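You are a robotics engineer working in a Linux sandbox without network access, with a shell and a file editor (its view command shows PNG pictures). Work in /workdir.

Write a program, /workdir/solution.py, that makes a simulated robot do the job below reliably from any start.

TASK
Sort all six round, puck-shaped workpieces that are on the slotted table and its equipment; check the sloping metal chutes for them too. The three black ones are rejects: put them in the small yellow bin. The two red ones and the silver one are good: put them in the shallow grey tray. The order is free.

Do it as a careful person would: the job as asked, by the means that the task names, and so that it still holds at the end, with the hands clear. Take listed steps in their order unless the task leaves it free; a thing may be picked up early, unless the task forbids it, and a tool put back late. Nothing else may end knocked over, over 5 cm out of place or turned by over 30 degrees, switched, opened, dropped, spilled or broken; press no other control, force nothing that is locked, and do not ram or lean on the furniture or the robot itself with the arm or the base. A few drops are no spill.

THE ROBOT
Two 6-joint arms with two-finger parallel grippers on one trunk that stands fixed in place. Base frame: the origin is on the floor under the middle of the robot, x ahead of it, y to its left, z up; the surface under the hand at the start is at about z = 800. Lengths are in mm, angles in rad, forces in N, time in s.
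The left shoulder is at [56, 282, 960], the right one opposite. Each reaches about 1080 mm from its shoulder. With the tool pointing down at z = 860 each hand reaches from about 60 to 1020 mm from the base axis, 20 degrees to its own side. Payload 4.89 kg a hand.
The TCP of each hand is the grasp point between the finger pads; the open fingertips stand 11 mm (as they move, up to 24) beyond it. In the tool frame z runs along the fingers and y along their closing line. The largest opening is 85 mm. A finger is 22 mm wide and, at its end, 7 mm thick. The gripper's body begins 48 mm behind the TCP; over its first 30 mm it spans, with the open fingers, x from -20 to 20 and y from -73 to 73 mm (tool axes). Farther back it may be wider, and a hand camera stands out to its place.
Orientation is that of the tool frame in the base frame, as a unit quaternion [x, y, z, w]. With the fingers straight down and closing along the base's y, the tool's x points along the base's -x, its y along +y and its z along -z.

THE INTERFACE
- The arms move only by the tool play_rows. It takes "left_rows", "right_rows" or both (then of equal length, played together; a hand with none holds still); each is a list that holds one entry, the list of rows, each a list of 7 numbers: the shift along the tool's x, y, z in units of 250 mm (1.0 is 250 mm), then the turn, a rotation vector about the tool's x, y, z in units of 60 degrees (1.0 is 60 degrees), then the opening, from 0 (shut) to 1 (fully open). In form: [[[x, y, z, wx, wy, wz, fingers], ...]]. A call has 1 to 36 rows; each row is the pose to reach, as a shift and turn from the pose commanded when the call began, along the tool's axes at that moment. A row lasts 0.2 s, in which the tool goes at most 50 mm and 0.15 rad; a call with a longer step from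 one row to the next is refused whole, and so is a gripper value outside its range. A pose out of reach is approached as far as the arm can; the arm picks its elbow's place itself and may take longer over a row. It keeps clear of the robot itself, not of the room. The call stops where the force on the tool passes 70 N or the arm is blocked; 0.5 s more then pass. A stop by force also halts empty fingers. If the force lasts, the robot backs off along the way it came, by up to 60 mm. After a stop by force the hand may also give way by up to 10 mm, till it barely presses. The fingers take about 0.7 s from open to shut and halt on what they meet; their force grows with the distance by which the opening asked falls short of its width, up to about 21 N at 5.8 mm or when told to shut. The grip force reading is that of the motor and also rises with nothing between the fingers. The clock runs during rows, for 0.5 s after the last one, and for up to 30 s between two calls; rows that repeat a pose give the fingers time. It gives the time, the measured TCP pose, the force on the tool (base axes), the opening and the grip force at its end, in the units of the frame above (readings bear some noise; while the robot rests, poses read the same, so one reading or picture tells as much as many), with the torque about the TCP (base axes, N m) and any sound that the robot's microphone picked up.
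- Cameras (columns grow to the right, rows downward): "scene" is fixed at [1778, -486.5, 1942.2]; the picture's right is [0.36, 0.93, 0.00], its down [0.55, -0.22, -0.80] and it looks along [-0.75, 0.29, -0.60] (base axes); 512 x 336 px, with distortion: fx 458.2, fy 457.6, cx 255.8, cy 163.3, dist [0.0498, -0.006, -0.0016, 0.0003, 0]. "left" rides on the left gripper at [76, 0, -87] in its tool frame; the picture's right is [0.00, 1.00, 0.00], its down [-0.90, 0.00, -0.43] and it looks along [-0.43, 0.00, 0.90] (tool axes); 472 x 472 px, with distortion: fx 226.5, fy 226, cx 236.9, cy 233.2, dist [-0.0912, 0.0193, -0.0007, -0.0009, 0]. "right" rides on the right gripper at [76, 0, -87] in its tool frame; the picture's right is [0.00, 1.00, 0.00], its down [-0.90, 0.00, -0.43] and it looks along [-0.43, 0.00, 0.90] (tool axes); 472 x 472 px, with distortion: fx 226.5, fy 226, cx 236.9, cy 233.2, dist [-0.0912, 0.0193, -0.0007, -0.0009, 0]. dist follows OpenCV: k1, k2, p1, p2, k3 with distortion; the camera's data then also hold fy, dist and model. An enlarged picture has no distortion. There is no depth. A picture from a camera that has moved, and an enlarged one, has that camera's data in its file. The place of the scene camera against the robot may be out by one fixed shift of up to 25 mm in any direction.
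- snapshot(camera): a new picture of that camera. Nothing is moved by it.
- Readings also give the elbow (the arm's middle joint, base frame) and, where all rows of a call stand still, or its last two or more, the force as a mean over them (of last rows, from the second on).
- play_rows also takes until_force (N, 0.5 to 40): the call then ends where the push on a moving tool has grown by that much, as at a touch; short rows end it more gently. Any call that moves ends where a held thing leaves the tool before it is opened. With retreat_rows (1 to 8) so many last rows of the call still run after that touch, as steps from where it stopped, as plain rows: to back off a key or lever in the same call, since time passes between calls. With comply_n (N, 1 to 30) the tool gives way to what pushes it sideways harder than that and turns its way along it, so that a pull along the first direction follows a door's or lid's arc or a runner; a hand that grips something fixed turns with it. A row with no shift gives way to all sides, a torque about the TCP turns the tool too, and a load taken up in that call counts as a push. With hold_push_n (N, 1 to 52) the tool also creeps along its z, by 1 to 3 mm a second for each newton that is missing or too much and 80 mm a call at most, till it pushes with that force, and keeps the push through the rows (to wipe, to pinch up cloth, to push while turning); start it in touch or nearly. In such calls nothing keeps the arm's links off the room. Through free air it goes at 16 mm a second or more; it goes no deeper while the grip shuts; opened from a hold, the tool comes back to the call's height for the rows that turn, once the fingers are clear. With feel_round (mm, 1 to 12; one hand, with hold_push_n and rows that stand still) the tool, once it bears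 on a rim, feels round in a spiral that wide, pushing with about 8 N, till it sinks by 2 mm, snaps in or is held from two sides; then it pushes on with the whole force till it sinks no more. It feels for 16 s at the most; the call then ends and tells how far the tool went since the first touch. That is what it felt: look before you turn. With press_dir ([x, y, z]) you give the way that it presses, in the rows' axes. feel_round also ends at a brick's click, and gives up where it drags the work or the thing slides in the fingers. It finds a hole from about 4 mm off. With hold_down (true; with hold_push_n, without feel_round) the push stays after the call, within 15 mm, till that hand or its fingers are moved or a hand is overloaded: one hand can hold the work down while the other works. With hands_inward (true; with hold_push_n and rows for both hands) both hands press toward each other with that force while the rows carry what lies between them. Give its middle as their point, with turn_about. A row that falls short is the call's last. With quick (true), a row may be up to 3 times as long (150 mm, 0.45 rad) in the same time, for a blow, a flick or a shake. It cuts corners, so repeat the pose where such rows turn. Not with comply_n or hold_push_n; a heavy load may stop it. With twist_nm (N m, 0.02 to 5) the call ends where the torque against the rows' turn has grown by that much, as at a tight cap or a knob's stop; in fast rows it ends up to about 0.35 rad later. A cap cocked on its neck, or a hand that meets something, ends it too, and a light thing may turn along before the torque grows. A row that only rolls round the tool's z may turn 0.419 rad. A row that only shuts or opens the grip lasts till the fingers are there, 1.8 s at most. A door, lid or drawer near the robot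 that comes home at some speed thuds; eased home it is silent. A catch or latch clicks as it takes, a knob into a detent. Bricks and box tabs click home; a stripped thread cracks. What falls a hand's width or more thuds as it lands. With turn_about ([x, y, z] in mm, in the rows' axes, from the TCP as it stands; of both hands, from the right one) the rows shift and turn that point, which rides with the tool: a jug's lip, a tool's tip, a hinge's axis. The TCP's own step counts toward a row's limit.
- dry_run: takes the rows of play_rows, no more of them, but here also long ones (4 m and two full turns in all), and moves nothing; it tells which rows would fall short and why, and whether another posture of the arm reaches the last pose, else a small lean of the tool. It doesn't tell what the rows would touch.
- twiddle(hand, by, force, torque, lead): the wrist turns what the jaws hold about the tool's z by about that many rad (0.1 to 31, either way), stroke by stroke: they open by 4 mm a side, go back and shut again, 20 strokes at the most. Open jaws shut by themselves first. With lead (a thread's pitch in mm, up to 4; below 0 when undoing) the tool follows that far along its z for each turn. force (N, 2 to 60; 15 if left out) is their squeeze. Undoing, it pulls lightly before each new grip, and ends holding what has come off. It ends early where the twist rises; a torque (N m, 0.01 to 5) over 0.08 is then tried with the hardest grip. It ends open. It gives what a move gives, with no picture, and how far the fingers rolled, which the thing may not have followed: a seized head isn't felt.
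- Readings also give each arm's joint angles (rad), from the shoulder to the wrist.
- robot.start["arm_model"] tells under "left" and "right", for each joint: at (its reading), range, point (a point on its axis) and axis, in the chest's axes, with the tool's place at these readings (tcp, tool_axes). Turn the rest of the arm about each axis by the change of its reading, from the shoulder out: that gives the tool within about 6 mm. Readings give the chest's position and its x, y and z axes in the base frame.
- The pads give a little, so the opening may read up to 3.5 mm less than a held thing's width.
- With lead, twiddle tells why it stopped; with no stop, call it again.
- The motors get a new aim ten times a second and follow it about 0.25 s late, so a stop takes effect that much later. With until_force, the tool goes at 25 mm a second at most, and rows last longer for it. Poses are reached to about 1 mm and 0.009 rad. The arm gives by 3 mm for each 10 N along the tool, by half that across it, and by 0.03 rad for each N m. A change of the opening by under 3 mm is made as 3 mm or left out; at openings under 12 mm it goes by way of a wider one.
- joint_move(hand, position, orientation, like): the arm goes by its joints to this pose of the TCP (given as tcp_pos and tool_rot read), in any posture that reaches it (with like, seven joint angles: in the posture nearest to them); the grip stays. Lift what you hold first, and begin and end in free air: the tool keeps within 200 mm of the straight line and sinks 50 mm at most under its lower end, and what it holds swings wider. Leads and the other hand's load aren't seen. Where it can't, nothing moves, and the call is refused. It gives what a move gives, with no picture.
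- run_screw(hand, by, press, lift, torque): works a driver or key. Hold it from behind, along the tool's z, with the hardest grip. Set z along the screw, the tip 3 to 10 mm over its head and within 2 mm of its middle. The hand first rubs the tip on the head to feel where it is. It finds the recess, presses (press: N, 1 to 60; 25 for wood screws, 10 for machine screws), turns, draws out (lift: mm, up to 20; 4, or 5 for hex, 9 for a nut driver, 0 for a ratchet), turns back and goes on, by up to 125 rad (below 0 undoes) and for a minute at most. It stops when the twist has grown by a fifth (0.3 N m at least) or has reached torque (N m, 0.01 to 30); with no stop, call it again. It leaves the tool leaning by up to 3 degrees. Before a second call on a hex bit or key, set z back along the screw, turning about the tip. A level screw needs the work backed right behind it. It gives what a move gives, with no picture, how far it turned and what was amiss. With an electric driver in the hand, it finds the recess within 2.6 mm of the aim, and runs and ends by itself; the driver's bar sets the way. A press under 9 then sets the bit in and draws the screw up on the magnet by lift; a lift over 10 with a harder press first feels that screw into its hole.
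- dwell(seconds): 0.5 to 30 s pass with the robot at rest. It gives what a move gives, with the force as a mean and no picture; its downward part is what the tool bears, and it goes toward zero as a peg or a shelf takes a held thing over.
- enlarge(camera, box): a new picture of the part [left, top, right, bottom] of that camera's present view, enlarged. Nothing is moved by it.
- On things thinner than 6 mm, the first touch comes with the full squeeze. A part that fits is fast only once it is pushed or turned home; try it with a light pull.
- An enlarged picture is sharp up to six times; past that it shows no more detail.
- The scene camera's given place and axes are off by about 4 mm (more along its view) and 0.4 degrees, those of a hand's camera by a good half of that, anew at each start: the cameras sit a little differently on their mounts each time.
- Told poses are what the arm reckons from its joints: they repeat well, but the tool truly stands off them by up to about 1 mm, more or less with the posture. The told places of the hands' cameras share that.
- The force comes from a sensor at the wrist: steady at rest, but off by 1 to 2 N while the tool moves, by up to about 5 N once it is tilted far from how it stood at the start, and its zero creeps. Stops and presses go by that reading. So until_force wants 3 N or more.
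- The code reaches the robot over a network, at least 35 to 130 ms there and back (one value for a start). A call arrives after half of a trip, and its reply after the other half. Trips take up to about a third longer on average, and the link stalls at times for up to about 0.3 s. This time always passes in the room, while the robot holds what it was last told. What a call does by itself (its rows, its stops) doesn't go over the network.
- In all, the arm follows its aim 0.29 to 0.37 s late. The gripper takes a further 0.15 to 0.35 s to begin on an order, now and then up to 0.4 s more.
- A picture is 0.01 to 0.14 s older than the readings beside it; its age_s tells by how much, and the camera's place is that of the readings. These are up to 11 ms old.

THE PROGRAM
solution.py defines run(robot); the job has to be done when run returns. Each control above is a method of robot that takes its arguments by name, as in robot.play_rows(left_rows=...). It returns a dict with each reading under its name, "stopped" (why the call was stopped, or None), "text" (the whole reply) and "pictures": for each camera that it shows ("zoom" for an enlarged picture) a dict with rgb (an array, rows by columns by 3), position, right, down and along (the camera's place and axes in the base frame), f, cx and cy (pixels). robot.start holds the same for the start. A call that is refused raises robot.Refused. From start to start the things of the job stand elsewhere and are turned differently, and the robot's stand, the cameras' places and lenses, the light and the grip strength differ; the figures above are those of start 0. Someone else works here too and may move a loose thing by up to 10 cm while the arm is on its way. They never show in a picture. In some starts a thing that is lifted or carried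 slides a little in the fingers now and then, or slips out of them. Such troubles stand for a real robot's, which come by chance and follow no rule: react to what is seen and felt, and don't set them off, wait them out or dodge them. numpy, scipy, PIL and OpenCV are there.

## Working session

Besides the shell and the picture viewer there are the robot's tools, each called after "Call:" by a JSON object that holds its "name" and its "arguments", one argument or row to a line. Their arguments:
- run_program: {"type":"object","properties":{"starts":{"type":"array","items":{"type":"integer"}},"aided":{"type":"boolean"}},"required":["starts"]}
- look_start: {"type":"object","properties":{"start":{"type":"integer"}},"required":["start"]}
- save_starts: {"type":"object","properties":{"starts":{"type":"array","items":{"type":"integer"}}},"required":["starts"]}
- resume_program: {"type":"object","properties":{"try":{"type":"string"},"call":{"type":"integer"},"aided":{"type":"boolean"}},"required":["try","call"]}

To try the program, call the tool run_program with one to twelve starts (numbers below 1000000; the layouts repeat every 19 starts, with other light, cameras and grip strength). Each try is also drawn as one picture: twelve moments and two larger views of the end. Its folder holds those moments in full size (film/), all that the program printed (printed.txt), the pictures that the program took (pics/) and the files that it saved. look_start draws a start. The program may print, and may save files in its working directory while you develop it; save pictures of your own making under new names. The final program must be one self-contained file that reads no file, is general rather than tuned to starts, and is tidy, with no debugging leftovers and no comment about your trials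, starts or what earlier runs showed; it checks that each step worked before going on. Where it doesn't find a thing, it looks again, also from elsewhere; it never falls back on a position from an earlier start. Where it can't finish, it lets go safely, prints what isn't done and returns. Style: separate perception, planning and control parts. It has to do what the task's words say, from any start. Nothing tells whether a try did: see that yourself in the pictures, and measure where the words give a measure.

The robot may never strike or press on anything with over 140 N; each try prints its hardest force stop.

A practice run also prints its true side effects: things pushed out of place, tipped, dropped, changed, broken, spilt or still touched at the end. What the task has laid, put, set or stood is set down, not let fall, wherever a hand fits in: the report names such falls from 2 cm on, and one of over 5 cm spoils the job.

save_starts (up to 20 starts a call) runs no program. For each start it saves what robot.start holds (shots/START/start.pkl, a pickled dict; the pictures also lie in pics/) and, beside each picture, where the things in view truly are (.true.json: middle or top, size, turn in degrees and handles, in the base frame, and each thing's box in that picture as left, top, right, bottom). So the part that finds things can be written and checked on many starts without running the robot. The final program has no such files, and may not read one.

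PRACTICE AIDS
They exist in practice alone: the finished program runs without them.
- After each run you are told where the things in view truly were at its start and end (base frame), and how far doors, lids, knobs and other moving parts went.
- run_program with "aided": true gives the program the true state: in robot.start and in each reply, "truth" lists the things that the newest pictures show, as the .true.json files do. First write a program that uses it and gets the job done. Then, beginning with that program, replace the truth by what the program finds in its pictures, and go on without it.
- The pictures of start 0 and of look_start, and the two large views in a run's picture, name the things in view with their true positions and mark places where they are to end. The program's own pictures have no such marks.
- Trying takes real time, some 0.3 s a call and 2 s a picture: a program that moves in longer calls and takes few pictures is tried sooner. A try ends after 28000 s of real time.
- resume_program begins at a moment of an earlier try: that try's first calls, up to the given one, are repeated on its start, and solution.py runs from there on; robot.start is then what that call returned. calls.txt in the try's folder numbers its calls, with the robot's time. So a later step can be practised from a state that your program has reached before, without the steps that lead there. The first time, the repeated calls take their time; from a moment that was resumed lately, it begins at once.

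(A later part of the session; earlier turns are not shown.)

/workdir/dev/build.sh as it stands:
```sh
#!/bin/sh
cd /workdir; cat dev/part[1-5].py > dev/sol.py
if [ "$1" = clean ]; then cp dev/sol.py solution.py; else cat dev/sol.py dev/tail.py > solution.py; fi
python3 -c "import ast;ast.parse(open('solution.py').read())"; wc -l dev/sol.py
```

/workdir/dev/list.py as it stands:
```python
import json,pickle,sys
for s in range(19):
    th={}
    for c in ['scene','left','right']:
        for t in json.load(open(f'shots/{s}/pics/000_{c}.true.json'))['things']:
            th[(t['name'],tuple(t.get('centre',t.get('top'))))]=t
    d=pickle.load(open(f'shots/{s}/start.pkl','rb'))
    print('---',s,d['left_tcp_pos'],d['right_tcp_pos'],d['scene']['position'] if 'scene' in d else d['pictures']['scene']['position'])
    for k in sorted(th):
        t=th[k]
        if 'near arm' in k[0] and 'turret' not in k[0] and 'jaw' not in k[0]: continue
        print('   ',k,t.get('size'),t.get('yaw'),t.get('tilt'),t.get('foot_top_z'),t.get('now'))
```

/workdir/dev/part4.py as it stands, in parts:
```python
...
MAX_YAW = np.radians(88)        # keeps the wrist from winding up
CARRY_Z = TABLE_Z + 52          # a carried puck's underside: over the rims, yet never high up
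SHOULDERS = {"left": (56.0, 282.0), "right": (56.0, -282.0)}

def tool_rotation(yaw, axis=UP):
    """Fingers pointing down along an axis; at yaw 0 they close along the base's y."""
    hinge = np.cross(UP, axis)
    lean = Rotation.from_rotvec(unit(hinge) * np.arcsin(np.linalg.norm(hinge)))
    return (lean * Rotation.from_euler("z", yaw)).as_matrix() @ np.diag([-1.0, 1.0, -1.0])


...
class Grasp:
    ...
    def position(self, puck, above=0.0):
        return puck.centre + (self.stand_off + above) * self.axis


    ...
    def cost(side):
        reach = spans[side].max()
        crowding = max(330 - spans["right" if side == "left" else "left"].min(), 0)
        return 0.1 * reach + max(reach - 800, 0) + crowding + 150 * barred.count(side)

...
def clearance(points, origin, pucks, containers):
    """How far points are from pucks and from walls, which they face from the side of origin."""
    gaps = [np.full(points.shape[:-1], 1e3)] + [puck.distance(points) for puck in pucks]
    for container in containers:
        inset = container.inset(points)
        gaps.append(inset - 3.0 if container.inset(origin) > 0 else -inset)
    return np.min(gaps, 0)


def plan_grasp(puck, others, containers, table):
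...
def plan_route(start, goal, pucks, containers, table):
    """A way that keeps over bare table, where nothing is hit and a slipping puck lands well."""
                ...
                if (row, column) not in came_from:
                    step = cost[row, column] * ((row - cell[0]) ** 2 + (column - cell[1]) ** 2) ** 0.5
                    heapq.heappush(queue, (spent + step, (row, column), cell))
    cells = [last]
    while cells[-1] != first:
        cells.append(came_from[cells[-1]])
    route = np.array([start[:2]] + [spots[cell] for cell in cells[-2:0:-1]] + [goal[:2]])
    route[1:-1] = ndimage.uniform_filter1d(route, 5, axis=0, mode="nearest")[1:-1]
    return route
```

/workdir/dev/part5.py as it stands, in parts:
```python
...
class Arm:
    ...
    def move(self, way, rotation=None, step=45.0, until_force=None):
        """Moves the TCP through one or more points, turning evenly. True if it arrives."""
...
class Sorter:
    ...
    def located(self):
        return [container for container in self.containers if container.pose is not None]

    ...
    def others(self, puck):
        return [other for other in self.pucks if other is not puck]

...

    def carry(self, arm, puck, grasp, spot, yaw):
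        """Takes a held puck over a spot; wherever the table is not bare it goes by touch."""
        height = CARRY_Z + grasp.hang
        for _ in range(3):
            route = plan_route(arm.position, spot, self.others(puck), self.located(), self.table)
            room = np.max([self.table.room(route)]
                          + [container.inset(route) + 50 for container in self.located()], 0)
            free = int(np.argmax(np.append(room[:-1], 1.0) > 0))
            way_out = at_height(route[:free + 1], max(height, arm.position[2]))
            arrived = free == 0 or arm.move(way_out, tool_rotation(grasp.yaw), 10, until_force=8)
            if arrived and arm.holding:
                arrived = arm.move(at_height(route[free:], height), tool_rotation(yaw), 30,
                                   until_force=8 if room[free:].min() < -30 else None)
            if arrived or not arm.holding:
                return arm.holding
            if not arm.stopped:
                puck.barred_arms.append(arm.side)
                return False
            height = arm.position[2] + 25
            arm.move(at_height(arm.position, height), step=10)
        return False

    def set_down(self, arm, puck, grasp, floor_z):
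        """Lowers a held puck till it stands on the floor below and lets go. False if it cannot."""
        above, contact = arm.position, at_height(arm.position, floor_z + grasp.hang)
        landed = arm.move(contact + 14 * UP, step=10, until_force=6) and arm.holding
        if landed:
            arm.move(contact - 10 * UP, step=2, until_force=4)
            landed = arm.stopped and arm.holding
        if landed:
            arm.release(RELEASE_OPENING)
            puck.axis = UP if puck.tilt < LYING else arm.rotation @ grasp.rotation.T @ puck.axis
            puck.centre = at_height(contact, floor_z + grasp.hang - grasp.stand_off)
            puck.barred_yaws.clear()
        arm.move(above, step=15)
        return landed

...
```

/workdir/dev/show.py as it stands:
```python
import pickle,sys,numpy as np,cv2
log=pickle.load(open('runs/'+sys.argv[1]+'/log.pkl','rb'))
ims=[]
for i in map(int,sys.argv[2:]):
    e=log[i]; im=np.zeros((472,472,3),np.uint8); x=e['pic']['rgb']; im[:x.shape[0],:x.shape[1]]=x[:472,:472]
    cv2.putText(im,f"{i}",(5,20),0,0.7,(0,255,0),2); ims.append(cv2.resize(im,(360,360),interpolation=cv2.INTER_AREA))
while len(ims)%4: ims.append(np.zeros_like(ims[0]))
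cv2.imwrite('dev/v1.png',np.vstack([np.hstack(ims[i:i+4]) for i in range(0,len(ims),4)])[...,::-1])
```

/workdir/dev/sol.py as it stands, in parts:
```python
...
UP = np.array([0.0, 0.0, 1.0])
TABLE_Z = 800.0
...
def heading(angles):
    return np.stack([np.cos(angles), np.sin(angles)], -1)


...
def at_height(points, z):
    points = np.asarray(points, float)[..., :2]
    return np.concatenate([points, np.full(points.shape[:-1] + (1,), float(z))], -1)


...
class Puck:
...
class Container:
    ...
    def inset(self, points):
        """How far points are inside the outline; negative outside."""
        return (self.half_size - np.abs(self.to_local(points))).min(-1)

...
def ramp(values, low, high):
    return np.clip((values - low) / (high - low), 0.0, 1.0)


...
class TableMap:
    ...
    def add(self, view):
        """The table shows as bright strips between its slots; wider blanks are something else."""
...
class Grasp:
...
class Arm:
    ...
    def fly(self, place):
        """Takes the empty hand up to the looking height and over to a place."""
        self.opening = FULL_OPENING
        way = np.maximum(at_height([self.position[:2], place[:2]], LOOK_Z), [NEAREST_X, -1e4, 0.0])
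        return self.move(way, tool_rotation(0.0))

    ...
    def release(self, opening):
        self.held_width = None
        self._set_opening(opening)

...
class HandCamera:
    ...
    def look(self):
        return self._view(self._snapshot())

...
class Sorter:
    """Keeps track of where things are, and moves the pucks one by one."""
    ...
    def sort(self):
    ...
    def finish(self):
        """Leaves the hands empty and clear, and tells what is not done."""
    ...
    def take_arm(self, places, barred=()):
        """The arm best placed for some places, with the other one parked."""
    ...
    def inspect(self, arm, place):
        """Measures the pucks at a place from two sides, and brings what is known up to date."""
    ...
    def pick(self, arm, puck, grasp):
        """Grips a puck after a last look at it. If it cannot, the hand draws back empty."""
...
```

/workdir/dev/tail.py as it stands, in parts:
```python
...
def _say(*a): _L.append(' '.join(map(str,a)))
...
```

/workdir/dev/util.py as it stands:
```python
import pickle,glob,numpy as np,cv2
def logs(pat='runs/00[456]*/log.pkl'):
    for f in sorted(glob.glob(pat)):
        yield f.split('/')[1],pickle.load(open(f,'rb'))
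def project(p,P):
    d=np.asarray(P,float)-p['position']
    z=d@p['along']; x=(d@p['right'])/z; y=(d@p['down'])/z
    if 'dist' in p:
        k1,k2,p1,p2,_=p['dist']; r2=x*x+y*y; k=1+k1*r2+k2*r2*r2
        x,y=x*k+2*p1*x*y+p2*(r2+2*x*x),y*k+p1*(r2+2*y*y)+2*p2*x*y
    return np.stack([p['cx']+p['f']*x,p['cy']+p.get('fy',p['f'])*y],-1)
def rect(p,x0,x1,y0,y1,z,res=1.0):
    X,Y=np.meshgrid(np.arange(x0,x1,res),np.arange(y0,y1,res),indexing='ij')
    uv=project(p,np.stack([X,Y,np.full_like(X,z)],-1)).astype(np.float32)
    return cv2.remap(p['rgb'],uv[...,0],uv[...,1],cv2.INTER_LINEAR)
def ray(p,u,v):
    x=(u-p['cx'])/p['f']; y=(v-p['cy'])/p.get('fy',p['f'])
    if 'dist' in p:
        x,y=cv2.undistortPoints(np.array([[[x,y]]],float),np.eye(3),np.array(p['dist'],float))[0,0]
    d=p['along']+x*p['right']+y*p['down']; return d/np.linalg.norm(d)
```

Call:
{"name": "run_program", "arguments": {
  "starts": [0,5],
  "aided": true
}}

```text
start 0: the program ran to its end; ended at 303 s after 147 calls; force stops 0; side effects: none; picture: runs/009_start0/film.png
truly, at the start (base frame, mm): black workpiece middle [229.0, 204.0, 811.0], turned -54.0 degrees; yellow reject tray middle [361.0, -191.0, 820.0], turned -126.0 degrees; black workpiece middle [822.0, -230.0, 843.0], turned -90.0 degrees; black workpiece middle [822.0, -273.0, 852.0], turned -90.0 degrees; red workpiece middle [236.0, 34.0, 812.0], turned 94.0 degrees; grey stock tray top [340.0, 374.0, 803.0], turned -90.0 degrees; red workpiece middle [412.0, -6.0, 812.0], turned 51.0 degrees; silver workpiece middle [295.0, 222.0, 812.0], turned 176.0 degrees; near arm forearm middle [558.0, -387.0, 950.0], turned to 48.0 degrees (shut -30.0, open 60.0); near arm upper link middle [615.0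, -397.0, 957.0], turned to 0.0 degrees (shut -12.0, open 40.0); steel pallet two middle [550.0, 358.0, 810.0], turned -90.0 degrees; near arm wrist middle [488.0, -387.0, 866.0], turned to 2.0 degrees (shut -60.0, open 70.0); near arm turret middle [626.0, -383.0, 871.0], turned to 0.0 degrees (shut -110.0, open 12.0); steel pallet three middle [550.0, 110.0, 810.0], turned -90.0 degrees; near arm right jaw middle [450.0, -369.0, 818.0], slid to -0.0 (shut -4.0, open 17.0); near arm left jaw middle [450.0, -405.0, 818.0], slid to -0.0 (shut -4.0, open 17.0)
truly, at the end (base frame, mm): black workpiece middle [334.0, -187.0, 815.0], turned -70.0 degrees; yellow reject tray middle [361.0, -191.0, 820.0], turned -125.0 degrees; black workpiece middle [374.0, -216.0, 815.0], turned -40.0 degrees; black workpiece middle [379.0, -171.0, 815.0], turned -35.0 degrees; red workpiece middle [342.0, 436.0, 816.0], turned 94.0 degrees; grey stock tray top [340.0, 374.0, 803.0], turned -90.0 degrees; red workpiece middle [341.0, 307.0, 816.0], turned 50.0 degrees; silver workpiece middle [340.0, 372.0, 816.0], turned -98.0 degrees; near arm forearm middle [558.0, -387.0, 950.0], turned to 48.0 degrees (shut -30.0, open 60.0); near arm wrist middle [488.0, -387.0, 866.0], turned to 2.0 degrees (shut -60.0, open 70.0); near arm left jaw middle [450.0, -405.0, 818.0], slid to -0.0 (shut -4.0, open 17.0); near arm right jaw middle [450.0, -369.0, 818.0], slid to -0.0 (shut -4.0, open 17.0); grey stock tray middle [340.0, 374.0, 811.0], turned -90.0 degrees; near arm upper link middle [615.0, -397.0, 957.0], turned to 0.0 degrees (shut -12.0, open 40.0); red air valve middle [415.0, -418.0, 751.0], turned to 0.0 degrees (shut 0.0, open 90.0); near arm turret middle [626.0, -383.0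, 871.0], turned to 0.0 degrees (shut -110.0, open 12.0)
truly, parts that move: near arm forearm turns from -30 (shut) to 60 (open) degrees: 48 at the start, 48 to 48 on the way, 48 at the end; near arm upper link turns from -12 (shut) to 40 (open) degrees: 0 at the start, 0 to 0 on the way, 0 at the end; near arm wrist turns from -60 (shut) to 70 (open) degrees: 2 at the start, 2 to 2 on the way, 2 at the end; near arm turret turns from -110 (shut) to 12 (open) degrees: 0 at the start, 0 to 0 on the way, 0 at the end; near arm right jaw slides from -4 (shut) to 17 (open) mm: -0 at the start, -0 to -0 on the way, -0 at the end; near arm left jaw slides from -4 (shut) to 17 (open) mm: -0 at the start, -0 to -0 on the way, -0 at the end; red air valve turns from 0 (shut) to 90 (open) degrees: 0 at the start, 0 to 0 on the way, 0 at the end; far arm upper link turns from -12 (shut) to 40 (open) degrees: 0 at the start, 0 to 0 on the way, 0 at the end
All six workpieces are sorted.
calls 147 pics 44 cpu 43 surveys 3 inspects 6 picks 6 lost 0 aside 0 short 0 slips 0

start 5: the program ran to its end; ended at 432 s after 216 calls; force stops 0; side effects: reject tray was pushed out of place; picture: runs/009_start5/film.png
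truly, at the start (base frame, mm): black workpiece middle [469.0, 49.0, 811.0], turned 152.0 degrees; yellow reject tray middle [282.0, 29.0, 820.0], turned -102.0 degrees; black workpiece middle [822.0, -180.0, 843.0], turned -90.0 degrees; black workpiece middle [822.0, -223.0, 852.0], turned -90.0 degrees; red workpiece middle [449.0, 247.0, 812.0], turned -148.0 degrees; grey stock tray top [340.0, 432.0, 803.0], turned -90.0 degrees; red workpiece middle [327.0, 250.0, 812.0], turned 138.0 degrees; silver workpiece middle [226.0, 230.0, 812.0], turned 102.0 degrees; near arm forearm middle [558.0, -337.0, 950.0], turned to 48.0 degrees (shut -30.0, open 60.0); near arm upper link middle [615.0, -347.0, 957.0], turned to 0.0 degrees (shut -12.0, open 40.0); steel pallet two middle [550.0, 408.0, 810.0], turned -90.0 degrees; near arm turret middle [626.0, -333.0, 871.0], turned to 0.0 degrees (shut -110.0, open 12.0); near arm wrist middle [488.0, -337.0, 866.0], turned to 2.0 degrees (shut -60.0, open 70.0); near arm right jaw middle [450.0, -319.0, 818.0], slid to -0.0 (shut -4.0, open 17.0); grey stock tray middle [340.0, 432.0, 811.0], turned -90.0 degrees; near arm left jaw middle [450.0, -355.0, 818.0], slid to -0.0 (shut -4.0, open 17.0)
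truly, at the end (base frame, mm): black workpiece middle [187.0, 77.0, 815.0], turned 162.0 degrees; yellow reject tray middle [215.0, 84.0, 820.0], turned -113.0 degrees; black workpiece middle [231.0, 62.0, 815.0], turned -29.0 degrees; black workpiece middle [232.0, 109.0, 815.0], turned -24.0 degrees; red workpiece middle [338.0, 429.0, 816.0], turned -144.0 degrees; grey stock tray top [340.0, 432.0, 803.0], turned -90.0 degrees; red workpiece middle [342.0, 491.0, 816.0], turned 137.0 degrees; silver workpiece middle [342.0, 367.0, 816.0], turned 97.0 degrees; grey stock tray middle [340.0, 432.0, 811.0], turned -90.0 degrees; near arm forearm middle [558.0, -337.0, 950.0], turned to 48.0 degrees (shut -30.0, open 60.0); near arm wrist middle [488.0, -337.0, 866.0], turned to 2.0 degrees (shut -60.0, open 70.0); near arm left jaw middle [450.0, -355.0, 818.0], slid to -0.0 (shut -4.0, open 17.0); near arm right jaw middle [450.0, -319.0, 818.0], slid to -0.0 (shut -4.0, open 17.0); near arm upper link middle [615.0, -347.0, 957.0], turned to 0.0 degrees (shut -12.0, open 40.0); red air valve middle [415.0, -368.0, 751.0], turned to 0.0 degrees (shut 0.0, open 90.0); steel pallet two middle [550.0, 408.0, 810.0], turned -90.0 degrees
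truly, parts that move: near arm forearm turns from -30 (shut) to 60 (open) degrees: 48 at the start, 48 to 48 on the way, 48 at the end; near arm upper link turns from -12 (shut) to 40 (open) degrees: 0 at the start, 0 to 0 on the way, 0 at the end; near arm turret turns from -110 (shut) to 12 (open) degrees: 0 at the start, 0 to 0 on the way, 0 at the end; near arm wrist turns from -60 (shut) to 70 (open) degrees: 2 at the start, 2 to 2 on the way, 2 at the end; near arm right jaw slides from -4 (shut) to 17 (open) mm: -0 at the start, -0 to -0 on the way, -0 at the end; near arm left jaw slides from -4 (shut) to 17 (open) mm: -0 at the start, -0 to -0 on the way, -0 at the end; red air valve turns from 0 (shut) to 90 (open) degrees: 0 at the start, 0 to 0 on the way, 0 at the end; far arm upper link turns from -12 (shut) to 40 (open) degrees: 0 at the start, 0 to 0 on the way, 0 at the end
All six workpieces are sorted.
calls 216 pics 68 cpu 62 surveys 6 inspects 10 picks 9 lost 3 aside 2 short 1 slips 2
```

```bash
cd /workdir; n=$(grep -n "'yellow'" runs/009_start5/lines.txt | cut -d: -f1 | tr '\n' ' '); echo $n; grep -n -v -E 'puck_leads|is_puck' runs/009_start5/lines.txt | grep -v ':      #' | cut -c1-200 | awk -F: '$1>60' | head -130
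```

```text
4 256 267
62:   plan_grasp  = <yaw -88>
63:>> pick  right <black [820.9, -180.6, 843.2] t0 s0.65> <yaw -88>
68:   sight_puck v20 <black [820.9, -180.6, 843.2] t0 s0.65> = [822.2, -181.7, 843.2]
72:   pick  = True
73:   plan_berth  = [[301.2, 11.8], -0.21]
74:>> carry  right <black [822.2, -181.7, 843.2] t0 s0.65> <yaw -88> [301.2, 11.8] -0.21
77:   carry  = True
78:      TRUTH [('black ', (301.0, 14.0, 862.0), 0, None)]
79:   container_in_place v21 <yellow bin [279.7, 30.8, 77.8]> = True
80:>> set_down  right <black [822.2, -181.7, 843.2] t0 s0.65> <yaw -88> 804.00
85:   set_down  = True
86:>> check  <yellow bin [279.7, 30.8, 77.8]> right
88:      TRUTH [('black ', (301.0, 14.0, 815.0), 0, None)]
89:   is_container v22 <yellow bin [278.7, 29.6, 77.8]> [278.7, 29.6, 1.4] = True
91:   sight_puck v22 <black [302.2, 13.4, 815.0] t0 s0.65> = [299.1, 13.9, 815.0]
92:   check  = True
93:>> transfer  <silver [225.2, 228.3, 811.7] t0 s0.53>
94:>> check  <grey tray [337.2, 428.7, -90.3]>
97:   is_container v23 <grey tray [340.1, 426.6, -90.2]> [340.1, 426.6, -1.6] = True
98:   check  = True
99:   plan_grasp  = <yaw 0>
100:>> pick  left <silver [225.2, 228.3, 811.7] t0 s0.53> <yaw 0>
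105:   sight_puck v24 <silver [225.2, 228.3, 811.7] t0 s0.53> = [224.5, 229.5, 811.7]
109:   pick  = True
110:   plan_berth  = [[340.3, 490.6], -0.00]
111:>> carry  left <silver [224.5, 229.5, 811.7] t0 s0.53> <yaw 0> [340.3, 490.6] -0.00
114:      SHORT of [340.3, 490.6, 881.2]
115:   carry  = False
116:>> put_aside  left <silver [224.5, 229.5, 811.7] t0 s0.53> <yaw 0>
117:   plan_rest  = [480.0, -30.0]
118:>> carry  left <silver [224.5, 229.5, 811.7] t0 s0.53> <yaw 0> [480.0, -30.0] 0.00
120:   carry  = True
121:>> set_down  left <silver [224.5, 229.5, 811.7] t0 s0.53> <yaw 0> 800.00
126:   set_down  = True
127:   put_aside  = True
128:>> transfer  <red [326.5, 248.6, 811.8] t0 s0.75>
129:>> check  <grey tray [340.1, 426.6, -90.2]>
131:      TRUTH [('silver', (481.0, -30.0, 812.0), 0, None)]
132:   is_container v25 <grey tray [339.9, 427.1, -90.5]> [339.9, 427.1, -1.6] = True
133:   check  = True
134:   plan_grasp  = <yaw 0>
135:>> pick  left <red [326.5, 248.6, 811.8] t0 s0.75> <yaw 0>
140:   sight_puck v26 <red [326.5, 248.6, 811.8] t0 s0.75> = [326.4, 249.5, 811.8]
144:   pick  = True
145:   plan_berth  = [[340.4, 491.1], -0.01]
146:>> carry  left <red [326.4, 249.5, 811.8] t0 s0.75> <yaw 0> [340.4, 491.1] -0.01
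148:   carry  = True
149:      TRUTH [('red wo', (341.0, 491.0, 866.0), 0, None)]
150:   container_in_place v27 <grey tray [339.9, 427.1, -90.5]> = True
151:>> set_down  left <red [326.4, 249.5, 811.8] t0 s0.75> <yaw 0> 803.00
156:   set_down  = True
157:>> check  <grey tray [339.9, 427.1, -90.5]> left
159:      TRUTH [('red wo', (342.0, 491.0, 816.0), 0, None)]
160:   is_container v28 <grey tray [339.6, 428.8, -88.4]> [339.6, 428.8, -1.5] = True
162:   sight_puck v28 <red [341.6, 491.3, 815.5] t0 s0.75> = [341.5, 489.9, 815.5]
163:   check  = True
164:>> transfer  <red [448.5, 245.5, 811.3] t0 s0.79>
165:   plan_grasp  = <yaw 0>
166:>> pick  left <red [448.5, 245.5, 811.3] t0 s0.79> <yaw 0>
171:   sight_puck v29 <red [448.5, 245.5, 811.3] t0 s0.79> = [448.4, 246.5, 811.3]
175:   pick  = True
176:   plan_berth  = [[337.6, 428.7], 0.03]
177:>> carry  left <red [448.4, 246.5, 811.3] t0 s0.79> <yaw 0> [337.6, 428.7] 0.03
179:   carry  = True
180:      TRUTH [('red wo', (338.0, 429.0, 865.0), 1, None)]
181:   container_in_place v30 <grey tray [339.6, 428.8, -88.4]> = True
182:>> set_down  left <red [448.4, 246.5, 811.3] t0 s0.79> <yaw 0> 803.00
187:   set_down  = True
188:>> check  <grey tray [339.6, 428.8, -88.4]> left
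190:      TRUTH [('red wo', (338.0, 429.0, 816.0), 0, None)]
191:   is_container v31 <grey tray [340.8, 426.7, -89.2]> [340.8, 426.7, -1.6] = True
193:   sight_puck v31 <red [341.5, 489.9, 815.5] t0 s0.75> = [341.5, 489.7, 815.5]
195:   sight_puck v31 <red [338.0, 428.3, 815.5] t0 s0.79> = [337.2, 428.1, 815.5]
196:   check  = True
197:>> transfer  <black [468.3, 47.7, 810.2] t0 s0.74>
198:   plan_grasp  = <yaw -32>
199:>> pick  left <black [468.3, 47.7, 810.2] t0 s0.74> <yaw -32>
204:   sight_puck v32 <black [468.3, 47.7, 810.2] t0 s0.74> = [468.4, 49.0, 810.2]
208:   pick  = True
209:   plan_berth  = [[253.3, 20.8], -0.21]
210:>> carry  left <black [468.4, 49.0, 810.2] t0 s0.74> <yaw -32> [253.3, 20.8] -0.21
213:   carry  = True
214:      TRUTH [('black ', (253.0, 20.0, 863.0), 1, None)]
215:   container_in_place v33 <yellow bin [278.7, 29.6, 77.8]> = True
216:>> set_down  left <black [468.4, 49.0, 810.2] t0 s0.74> <yaw -32> 804.00
221:   set_down  = True
222:>> check  <yellow bin [278.7, 29.6, 77.8]> left
224:      TRUTH [('black ', (254.0, 20.0, 815.0), 0, None)]
225:   is_container v34 <yellow bin [279.6, 30.6, 77.8]> [279.6, 30.6, 1.4] = True
227:   sight_puck v34 <black [252.9, 19.9, 815.0] t0 s0.74> = [252.7, 19.0, 815.0]
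229:   sight_puck v34 <black [299.1, 13.9, 815.0] t0 s0.65> = [299.4, 12.5, 815.0]
230:   check  = True
231:>> transfer  <black [820.4, -223.6, 852.5] t29 s0.58>
233:>> inspect  right [820.4, -223.6, 852.5]
239:   identify_pucks [v35, v36] [820.4, -223.6, 852.5] = [<black [821.1, -223.6, 852.1] t29 s0.56>]
240:   plan_grasp  = <yaw 0>
241:>> pick  right <black [821.1, -223.6, 852.1] t29 s0.58> <yaw 0>
246:   sight_puck v37 <black [821.1, -223.6, 852.1] t29 s0.58> = [822.0, -223.6, 852.1]
250:   pick  = True
251:   plan_berth  = [[286.5, 57.8], 1.36]
252:>> carry  right <black [822.0, -223.6, 852.1] t29 s0.58> <yaw 0> [286.5, 57.8] 1.36
255:   carry  = True
256:      TRUTH [('black ', (187.0, 77.0, 815.0), 0, None), ('black ', (232.0, 62.0, 815.0), 0, None), ('black ', (287.0, 58.0, 851.0), 5, None), ('yellow', (216.0, 83.0, 820.0), 0, -114.0)]
257:   container_in_place v38 <yellow bin [279.6, 30.6, 77.8]> = False
258:>> put_aside  right <black [822.0, -223.6, 852.1] t29 s0.58> <yaw 0>
259:   plan_rest  = [280.0, -180.0]
260:>> carry  right <black [822.0, -223.6, 852.1] t29 s0.58> <yaw 0> [280.0, -180.0] 0.00
262:   carry  = False
263:   put_aside  = False
264:>> lose  [<black [822.0, -223.6, 852.1] t29 s0.58>] [280.4, -180.6, 881.7]
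265:>> survey [330.4, -180.6]
267:      TRUTH [('black ', (231.0, 62.0, 815.0), 0, None), ('black ', (276.0, -182.0, 811.0), 0, None), ('yellow', (215.0, 84.0, 820.0), 0, -113.0)]
270:>> inspect  right [274.0, -181.9, 811.8]
275:   identify_pucks [v42, v43] [274.0, -181.9, 811.8] = [<black [274.2, -182.1, 811.9] t0 s0.77>]
276:>> transfer  <black [274.2, -182.1, 811.9] t0 s0.77>
277:>> check  <yellow bin [279.6, 30.6, 77.8]>
280:   is_container v44 <yellow bin [268.4, 59.3, 66.3]> [268.4, 59.3, 1.2] = False
281:>> lose  [<black [252.7, 19.0, 815.0] t0 s0.74>, <black [299.4, 12.5, 815.0] t0 s0.65>] [279.6, 30.6, 840.0]
282:   check  = False
283:>> survey [329.6, 30.6]
285:   is_container v45 <yellow bin None> [221.4, 79.1, 1.1] = True
286:   find_container v45 <yellow bin None> = [221.4, 79.1, 1.1]
289:>> inspect  left [186.1, 76.7, 814.5]
295:   identify_pucks [v48, v49] [186.1, 76.7, 814.5] = [<black [231.0, 61.4, 814.0] t0 s0.75>, <black [186.3, 76.4, 814.8] t0 s0.72>]
296:>> transfer  <black [274.2, -182.1, 811.9] t0 s0.77>
297:>> check  <yellow bin [221.4, 79.1, 65.9]>
299:   is_container v50 <yellow bin [218.4, 80.9, 66.4]> [218.4, 80.9, 1.2] = True
301:   sight_puck v50 <black [231.0, 61.4, 814.0] t0 s0.75> = [230.9, 61.4, 814.0]
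303:   sight_puck v50 <black [186.3, 76.4, 814.8] t0 s0.72> = [186.3, 76.4, 814.8]
304:   check  = True
```

View /workdir/runs/009_start5/film.png

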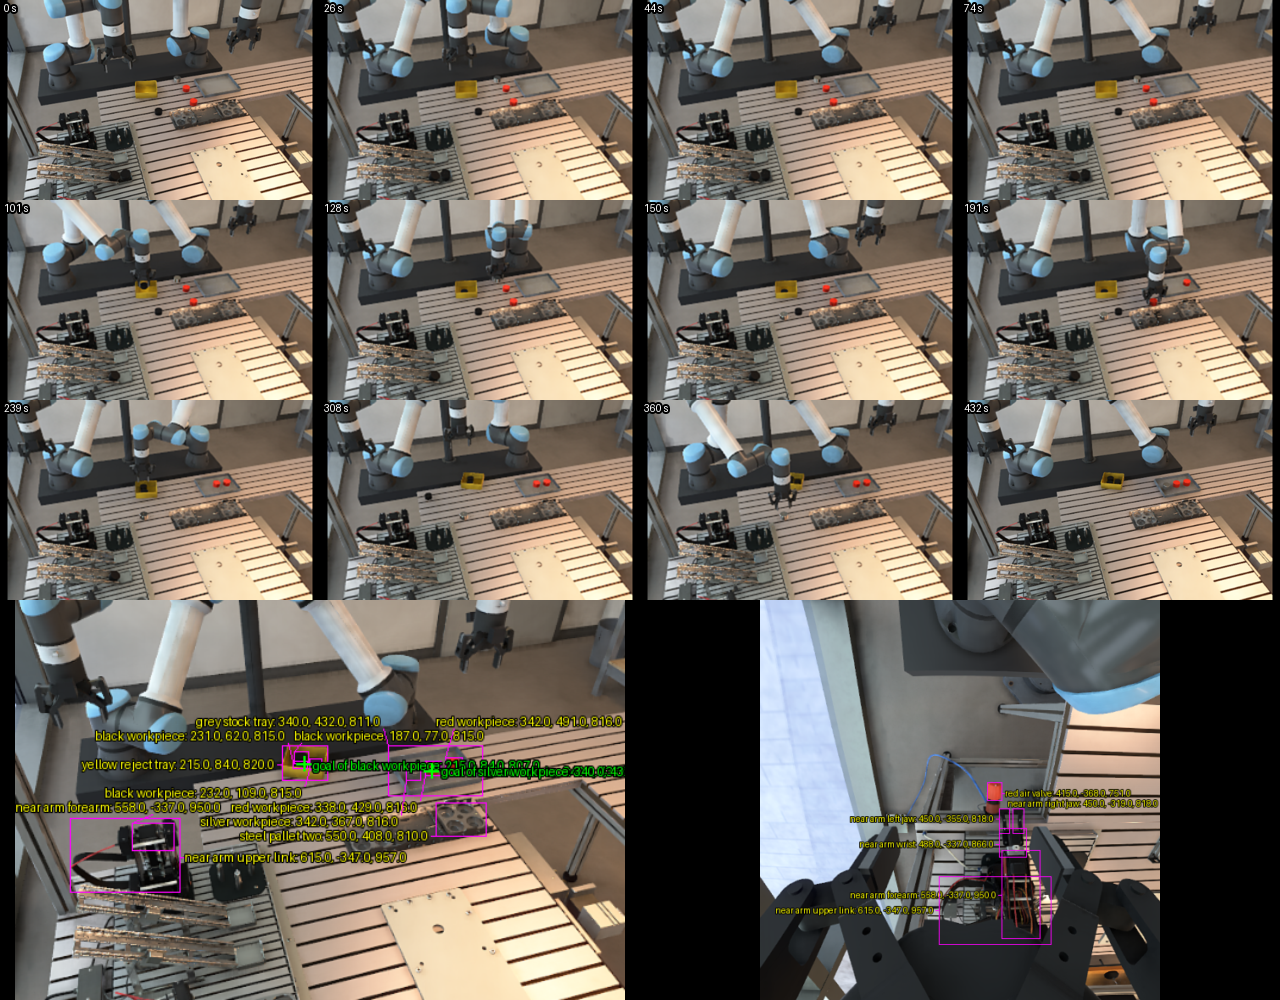

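```bash
cd /workdir; ls -l --time-style=full-iso runs/009_start0/lines.txt runs/009_start5/lines.txt runs/009_start0/pics | awk '{print $7,$9}' | sed -n '1,4p;40,42p;80,90p'; sed -n '104,114p;243,262p' runs/009_start5/lines.txt | cut -c1-200; sed -n '304,400p' runs/009_start5/lines.txt | grep -E 'left the|>> (pick|lose)|STOP' | cut -c1-200; python3 dev/show.py 009_start5 21 33 37 38
```

```text
14:35:20.578100663 runs/009_start0/lines.txt
14:43:22.951188260 runs/009_start5/lines.txt
 
 
00:00:00.000000000 037_zoom.json
00:00:00.000000000 037_zoom.png
00:00:00.000000000 039_right.json
00:00:00.000000000 136_zoom.json
00:00:00.000000000 136_zoom.png
00:00:00.000000000 142_left.json
00:00:00.000000000 142_left.png
00:00:00.000000000 149_zoom.json
00:00:00.000000000 149_zoom.png
00:00:00.000000000 152_zoom.json
00:00:00.000000000 152_zoom.png
00:00:00.000000000 154_zoom.json
00:00:00.000000000 154_zoom.png
00:00:00.000000000 159_zoom.json
     is_puck <silver [224.5, 229.5, 814.2] t0 s0.67> con 0.00 plain 0.15 True
   sight_puck v24 <silver [225.2, 228.3, 811.7] t0 s0.53> = [224.5, 229.5, 811.7]
      #62 t127.6 l n10 [224.7, 229.4, 828.1] w54.5 F[0.0, -0.3, -1.2] 
      #63 t129.6 l n1 [224.9, 229.3, 828.3] w40.0 F[0.0, -0.7, -1.1] 
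      #64 t132.4 l n6 [224.5, 229.8, 881.1] w39.6 F[-0.9, -0.3, -2.1] 
   pick  = True
   plan_berth  = [[340.3, 490.6], -0.00]
>> carry  left <silver [224.5, 229.5, 811.7] t0 s0.53> <yaw 0> [340.3, 490.6] -0.00
      #65 t134.7 l n4 [221.8, 259.0, 880.8] w39.6 F[-0.2, -0.6, -1.5] 
      #66 t135.6 l n11 [225.3, 267.1, 881.3] w39.6 F[0.3, -0.8, -1.3] 
      SHORT of [340.3, 490.6, 881.2]
      #126 t258.3 r n6 [819.0, -151.1, 981.5] w54.5 F[-0.4, -1.2, 0.7] 
      #127 t262.2 r n9 [820.1, -190.9, 911.2] w54.5 F[-0.9, -1.4, 0.3] 
     is_puck <black [822.0, -223.6, 849.6] t29 s0.53> con 0.75 plain 0.02 True
   sight_puck v37 <black [821.1, -223.6, 852.1] t29 s0.58> = [822.0, -223.6, 852.1]
      #129 t265.1 r n10 [822.2, -214.6, 867.8] w54.5 F[-1.0, -1.5, 0.8] 
      #130 t266.9 r n1 [821.9, -214.4, 868.2] w40.0 F[-0.8, -1.3, 0.5] 
      #131 t268.5 r n3 [821.1, -203.1, 887.2] w40.0 F[-0.8, -1.7, -0.4] 
   pick  = True
   plan_berth  = [[286.5, 57.8], 1.36]
>> carry  right <black [822.0, -223.6, 852.1] t29 s0.58> <yaw 0> [286.5, 57.8] 1.36
      #132 t273.0 r n10 [820.9, -109.9, 887.4] w40.0 F[0.2, -0.6, -0.5] 
      #133 t278.9 r n26 [286.9, 59.7, 880.3] w39.6 F[0.0, 0.2, -0.7] 
   carry  = True
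      TRUTH [('black ', (187.0, 77.0, 815.0), 0, None), ('black ', (232.0, 62.0, 815.0), 0, None), ('black ', (287.0, 58.0, 851.0), 5, None), ('yellow', (216.0, 83.0, 820.0), 0, -114.0)]
   container_in_place v38 <yellow bin [279.6, 30.6, 77.8]> = False
>> put_aside  right <black [822.0, -223.6, 852.1] t29 s0.58> <yaw 0>
   plan_rest  = [280.0, -180.0]
>> carry  right <black [822.0, -223.6, 852.1] t29 s0.58> <yaw 0> [280.0, -180.0] 0.00
      #135 t283.5 r n20 [280.4, -180.6, 881.7] w27.6 F[0.3, 0.5, -0.1] STOP stopped in row 20 (right hand): the held thing left the tool
   carry  = False
>> pick  right <black [274.2, -182.1, 811.9] t0 s0.77> <yaw 0>
      #168 t341.0 r n13 [232.0, 108.3, 834.3] w40.0 F[0.1, 0.0, 1.3] STOP stopped in row 10 (right hand): the force on the tool change
>> pick  right <silver [479.3, -30.4, 813.8] t0 s0.53> <yaw 0>
      #184 t370.1 r n17 [402.7, 66.9, 881.4] w17.2 F[0.0, 0.0, -0.1] STOP stopped in row 5 (right hand): the held thing left the tool;
>> lose  [<silver [480.8, -30.9, 813.8] t0 s0.53>] [402.7, 66.9, 881.4]
>> pick  left <silver [440.4, 14.7, 812.3] t0 s0.57> <yaw 0>
```

View /workdir/dev/v1.png

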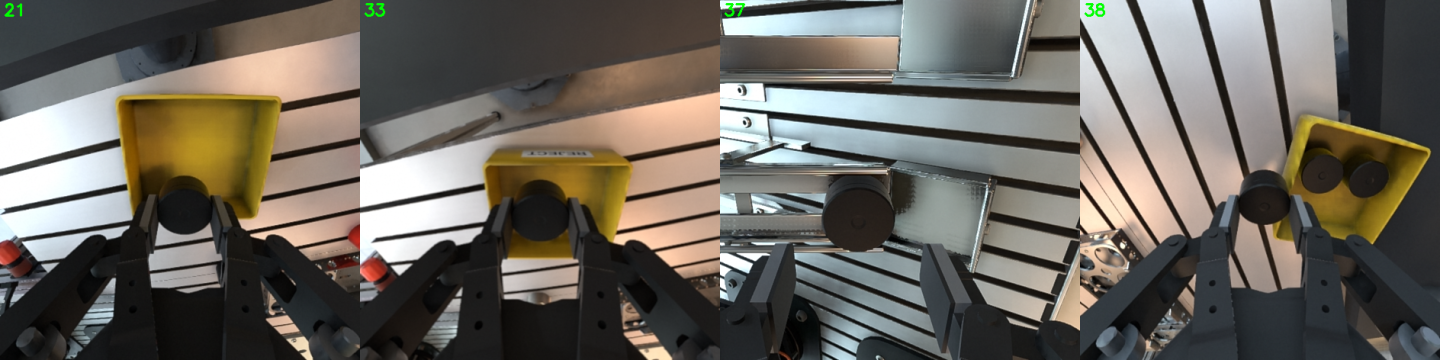

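```bash
cd /workdir; python3 - <<'E'
p='dev/part4.py'; s=open(p).read()
s=s.replace('''CARRY_Z = TABLE_Z + 52          # a carried puck's underside: over the rims, yet never high up
''','''CARRY_Z = TABLE_Z + 52          # a carried puck's underside: clear of things, yet never high up
SAG = 27.0                      # room for a puck that slides down in the fingers
''')
s=s.replace('''    for container in containers:
        if container.inset(goal) > 0:
            cost[container.inset(spots) > -10] = 1.0
''','''    for container in containers:
        if container.inset(goal) > 0:
            cost[container.inset(spots) > -10] = 1.0
    for shoulder in SHOULDERS.values():
        cost += 30 * ramp(np.linalg.norm(spots - shoulder, axis=-1), 250, 170)
''')
s=s.replace('''    return route
''','''    return route


def plan_heights(route, containers):
    """How high a carried puck's underside is along a route: higher where it crosses a rim."""
    raises = [(box.rim_z + SAG - CARRY_Z) * ramp(box.inset(route), -110, -60) for box in containers]
    return CARRY_Z + np.max(raises + [np.zeros(len(route))], 0)
''')
open(p,'w').write(s)
p='dev/part5.py'; s=open(p).read()
old=s[s.index('    def carry('):s.index('    def set_down(')]
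new='''    def carry(self, arm, puck, grasp, spot, yaw):
        """Takes a held puck over a spot; wherever the table is not bare it goes by touch."""
        lowest = 0.0
        for _ in range(3):
            route = plan_route(arm.position, spot, self.others(puck), self.located(), self.table)
            way = np.c_[route, np.maximum(plan_heights(route, self.located()) + grasp.hang, lowest)]
            room = np.max([self.table.room(route)]
                          + [container.inset(route) + 50 for container in self.located()], 0)
            free = int(np.argmax(np.append(room[:-1], 1.0) > 0))
            way_out = np.maximum(way[:free + 1], [-np.inf, -np.inf, arm.position[2]])
            arrived = free == 0 or arm.move(way_out, tool_rotation(grasp.yaw), 10, until_force=8)
            if arrived and arm.holding:
                touch = 8 if room[free:].min() < -30 else None
                arrived = arm.move(way[free:], tool_rotation(yaw), 30, until_force=touch)
            if arrived or not arm.holding:
                return arm.holding
            if not arm.stopped:
                puck.barred_arms.append(arm.side)
                return False
            lowest = arm.position[2] + 25
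            arm.move(at_height(arm.position, lowest), step=10)
        return False

'''
s=s.replace(old,new)
s=s.replace("contact + 14 * UP","contact + 15 * UP")
open(p,'w').write(s)
E
sh dev/build.sh; grep -c . runs/009_start0/lines.txt; grep -h 'is_puck' runs/009*/lines.txt | awk '{print $2,$6,$7,$9,$11,$12}' | sort | awk '{k=$1" "$2" "$6; s[k]=s[k]" "$3"/"$4"/"$5} END{for(k in s) print k, s[k]}' | sed 's/>//g;s/ s0/ /g' | cut -c1-400; cat dev/t10.py | head -40
```

```text
1130 dev/sol.py
298
<silver t0 False  .12/0.08/0.14
<red t0 True  .69/1.00/0.06 .69/1.00/0.11 .70/1.00/0.10 .75/0.98/0.05 .75/1.00/0.08 .77/0.98/0.07 .77/1.00/0.08 .78/1.00/0.04 .78/1.00/0.04 .79/0.98/0.05 .81/1.00/0.04 .81/1.00/0.05 .82/1.00/0.03 .82/1.00/0.06 .82/1.00/0.09 .82/1.00/0.09 .83/1.00/0.03 .83/1.00/0.09 .85/1.00/0.06 .85/1.00/0.07 .85/1.00/0.08 .85/1.00/0.10 .86/1.00/0.08
<black t0 True  .54/0.68/0.04 .56/0.67/0.05 .57/0.64/0.04 .61/0.68/0.07 .62/0.81/0.07 .63/0.75/0.10 .63/0.83/0.08 .65/0.60/0.05 .65/0.80/0.07 .67/0.68/0.07 .67/0.73/0.08 .67/0.75/0.08 .68/0.67/0.05 .71/0.84/0.08 .71/1.00/0.08 .72/0.79/0.10 .72/0.81/0.07 .73/0.88/0.11 .74/0.81/0.06 .75/0.72/0.08 .75/0.75/0.06 .75/0.82/0.07 .75/0.84/0.06 .75/0.84/0.11 .75/1.00/0.07 .76/0.80/0.06 .77/0.83/0.08 .77/0.
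<silver t0 True  .49/0.00/0.18 .50/0.00/0.14 .53/0.00/0.22 .56/0.00/0.05 .56/0.00/0.27 .57/0.00/0.04 .60/0.00/0.18 .66/0.00/0.06 .66/0.00/0.09 .67/0.00/0.15 .76/0.00/0.19 .78/0.00/0.23 .78/0.00/0.23
<silver t78 False  .33/0.23/0.25
<silver t90 False  .46/0.01/0.29 .46/0.02/0.19
<black t29 True  .46/0.72/0.03 .52/0.73/0.06 .53/0.75/0.02 .56/0.91/0.04 .58/0.73/0.06 .60/0.96/0.05
<silver t85 False  .19/0.08/0.17
from util import *
from sol import *
import time
def V(e,W,off=np.zeros(3)):
    pic=dict(e['pic']); pic['position']=np.array(pic['position'])-e['R']@off
    return View(pic,W,hand_parts(e['p'],e['R'],e['w'],30<e['w']<44))
ims=[];R={}
for name,log in logs():
    W={e['side']:np.median(e['pic']['rgb'][40:230].max(-1)) for e in (log[0],log[3])}
    off={}
    for e in (log[0],log[3]): off[e['side']]=mount_error(View(e['pic']),e['p'],e['R'],e['w'])
    M=TableMap()
    for i in (0,3,6): M.add(V(log[i],W[log[i]['side']],off[log[i]['side']]))
    im=np.clip(128+M._room*1.5,0,255).astype(np.uint8); im=np.dstack([im]*3); im[M._room>0,2]=60
    T={str(t['centre'] if 'centre' in t else t['top']):t for i in (0,3,6) for t in log[i]['truth']}.values()
    P=[Puck(t['name'].split()[0],np.array(t['centre']),np.array([0,np.sin(np.radians(t['tilt'])),np.cos(np.radians(t['tilt']))])) for t in T if 'workpiece' in t['name']]
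    Cs=[]
    for C in CONTAINERS:
        t=[t for t in T if t['name'].startswith(C.name.split()[0]) and 'tray' in t['name']]
        Cs.append(replace(C,pose=np.array([*t[0].get('centre',t[0].get('top'))[:2],np.radians(t[0]['yaw'])])))
    px=lambda q:np.round((np.asarray(q)[...,:2]-WORK_AREA[0])/2)[...,::-1].astype(np.int32)
    for C in Cs: cv2.polylines(im,[px(C.to_base(np.array([[1,1],[1,-1],[-1,-1],[-1,1]])*C.half_size))],True,(0,0,0),2)
    for p in P: cv2.circle(im,tuple(px(p.centre).tolist()),10,(0,0,255),2)
    for p in sorted(P,key=lambda p:(p.tilt>.2,p.colour!='black',p.centre[0])):
        C=Cs[p.colour!='black']; O=[q for q in P if q is not p]
        g=plan_grasp(p,O,Cs,M); t0=time.time(); spot,yaw=plan_berth(C,[q for q in O if C.holds(q)]); t1=time.time()
        r=plan_route(p.centre,spot,O,Cs,M); t2=time.time()
        cv2.polylines(im,[px(r)],False,(255,0,255),2)
        d=40*heading(g.yaw+np.pi/2); cv2.polylines(im,[px([p.centre[:2]-d,p.centre[:2]+d])],False,(0,120,0),3)
        p.centre=at_height(spot,815); p.axis=UP; cv2.circle(im,tuple(px(p.centre).tolist()),10,(255,0,0),1)
    cv2.circle(im,tuple(px(plan_rest(Cs[0].pose,P,Cs,M)).tolist()),5,(0,0,0),-1)
    ims.append(cv2.resize(im[:,:520],None,fx=.72,fy=.72,interpolation=cv2.INTER_AREA))
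    for i,e in enumerate(log):
        if e['tag']!='above': continue
        v=V(e,W[e['side']],off[e['side']]); C=Cs[e['side']=='left']; rng=np.random.default_rng(i)
        R.setdefault((C.name,'same'),[]).append(container_in_place(v,replace(C,pose=C.pose+[*rng.normal(0,1.2,2),0.01])))
        R.setdefault((C.name,'moved'),[]).append(container_in_place(v,replace(C,pose=C.pose+[*(rng.uniform(15,100)*heading(rng.uniform(0,6.3))),0])))
print({k:(sum(v),len(v)) for k,v in R.items()},t1-t0,t2-t1)
ims.append(np.zeros_like(ims[0]))
cv2.imwrite('dev/v1.png',np.vstack([np.hstack(ims[i:i+4]) for i in (0,4,8)]))
```

```bash
cd /workdir; python3 dev/list.py | sed -n '/--- 8 /,/--- 9 /p' | cut -c1-120; cat > dev/exp1.py <<'E'

def _run(robot):
    S=Sorter(robot)
    T=[t for t in robot.start['truth']['things']] if isinstance(robot.start['truth'],dict) else robot.start['truth']
    arm=S.take_arm([(400,300)]); arm.fly((400,200)); S.table.add(arm.camera.look())
    T={(t['name'],tuple(t.get('centre',t.get('top')))) for t in robot.truth+T}
    pal=[c for n,c in T if 'pallet three' in n][0]; dx,dy=pal[0]-550,pal[1]-110
    _say('DX',dx,dy)
    for q in [(550,110,815),(550,358,815)]: S.inspect(arm,np.array(q,float)+[dx,dy,0])
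    P=[Puck(n.split()[0],np.array(c),UP) for n,c in sorted(T) if 'workpiece' in n and c[2]<820]
    done=set()
    for p in P:
        if p.colour in done: continue
        done.add(p.colour)
        yaw={'black':1.2,'red':0.6,'silver':1.53}[p.colour]
        g=Grasp(yaw,UP,29.2-p.height/2,29.2)
        if not S.pick(arm,p,g): continue
        a=np.radians(72); ax=np.r_[np.sin(a)*heading(yaw),np.cos(a)]
        h=Grasp(yaw,ax,g.stand_off,0)
        arm.move(at_height(p.centre,950)); arm.move(at_height(p.centre,950),h.rotation)
        p.centre[2]=826
        arm.move(h.position(p)+25*UP,step=20,until_force=8); arm.move(h.position(p)-8*UP,step=3,until_force=4)
        arm.release(60); arm.move(arm.position+30*ax+10*UP,step=10); arm.move(arm.position+100*UP); arm.fly(arm.position)
    arm=S.take_arm([(800,-200)])
    for q in [(925,-230,835),(690,-230,850),(735,-230,835)]: S.inspect(arm,np.array(q,float)+[dx,dy,0])
    S.pucks=[]
    S.sort(); S.finish()
E
cat dev/sol.py dev/tail.py dev/exp1.py > solution.py
```

```text
--- 8 [616.1, 255.8, 1139.9] [518.7, -211.8, 1060.4] [1168.9 -153.  2016.7]
    ('black workpiece', (233.0, -73.0, 811.0)) [40.0, 40.0, 22.0] 58.0 0 [800.0, 822.0] None
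    ('black workpiece', (822.0, -173.0, 852.0)) [40.0, 40.0, 22.0] -90.0 30 [832.0, 871.0] None
    ('black workpiece', (822.0, -131.0, 843.0)) [40.0, 40.0, 22.0] -90.0 0 [832.0, 854.0] None
    ('grey stock tray', (340.0, 274.0, 803.0)) [210.0, 150.0] -90.0 None None None
    ('near arm left jaw', (450.0, -305.0, 818.0)) None None None None -0.0
    ('near arm right jaw', (450.0, -269.0, 818.0)) None None None None -0.0
    ('near arm turret', (626.0, -284.0, 871.0)) None None None None 0.0
    ('red air valve', (415.0, -319.0, 751.0)) None None None None 0.0
    ('red workpiece', (233.0, 26.0, 812.0)) [40.0, 40.0, 25.0] -64.0 0 [800.0, 825.0] None
    ('red workpiece', (359.0, 95.0, 812.0)) [40.0, 40.0, 25.0] -11.0 0 [800.0, 825.0] None
    ('silver workpiece', (314.0, 10.0, 812.0)) [40.0, 40.0, 25.0] -42.0 0 [800.0, 825.0] None
    ('steel pallet three', (550.0, 210.0, 810.0)) [104.0, 104.0, 14.0] -90.0 0 [803.0, 817.0] None
    ('yellow reject tray', (411.0, -110.0, 820.0)) [120.0, 110.0, 40.0] 100.0 0 [800.0, 840.0] None
--- 9 [547.9, 350.0, 1084.3] [557.3, -249.8, 1113.9] [1054.6 -277.8 1687.6]
```

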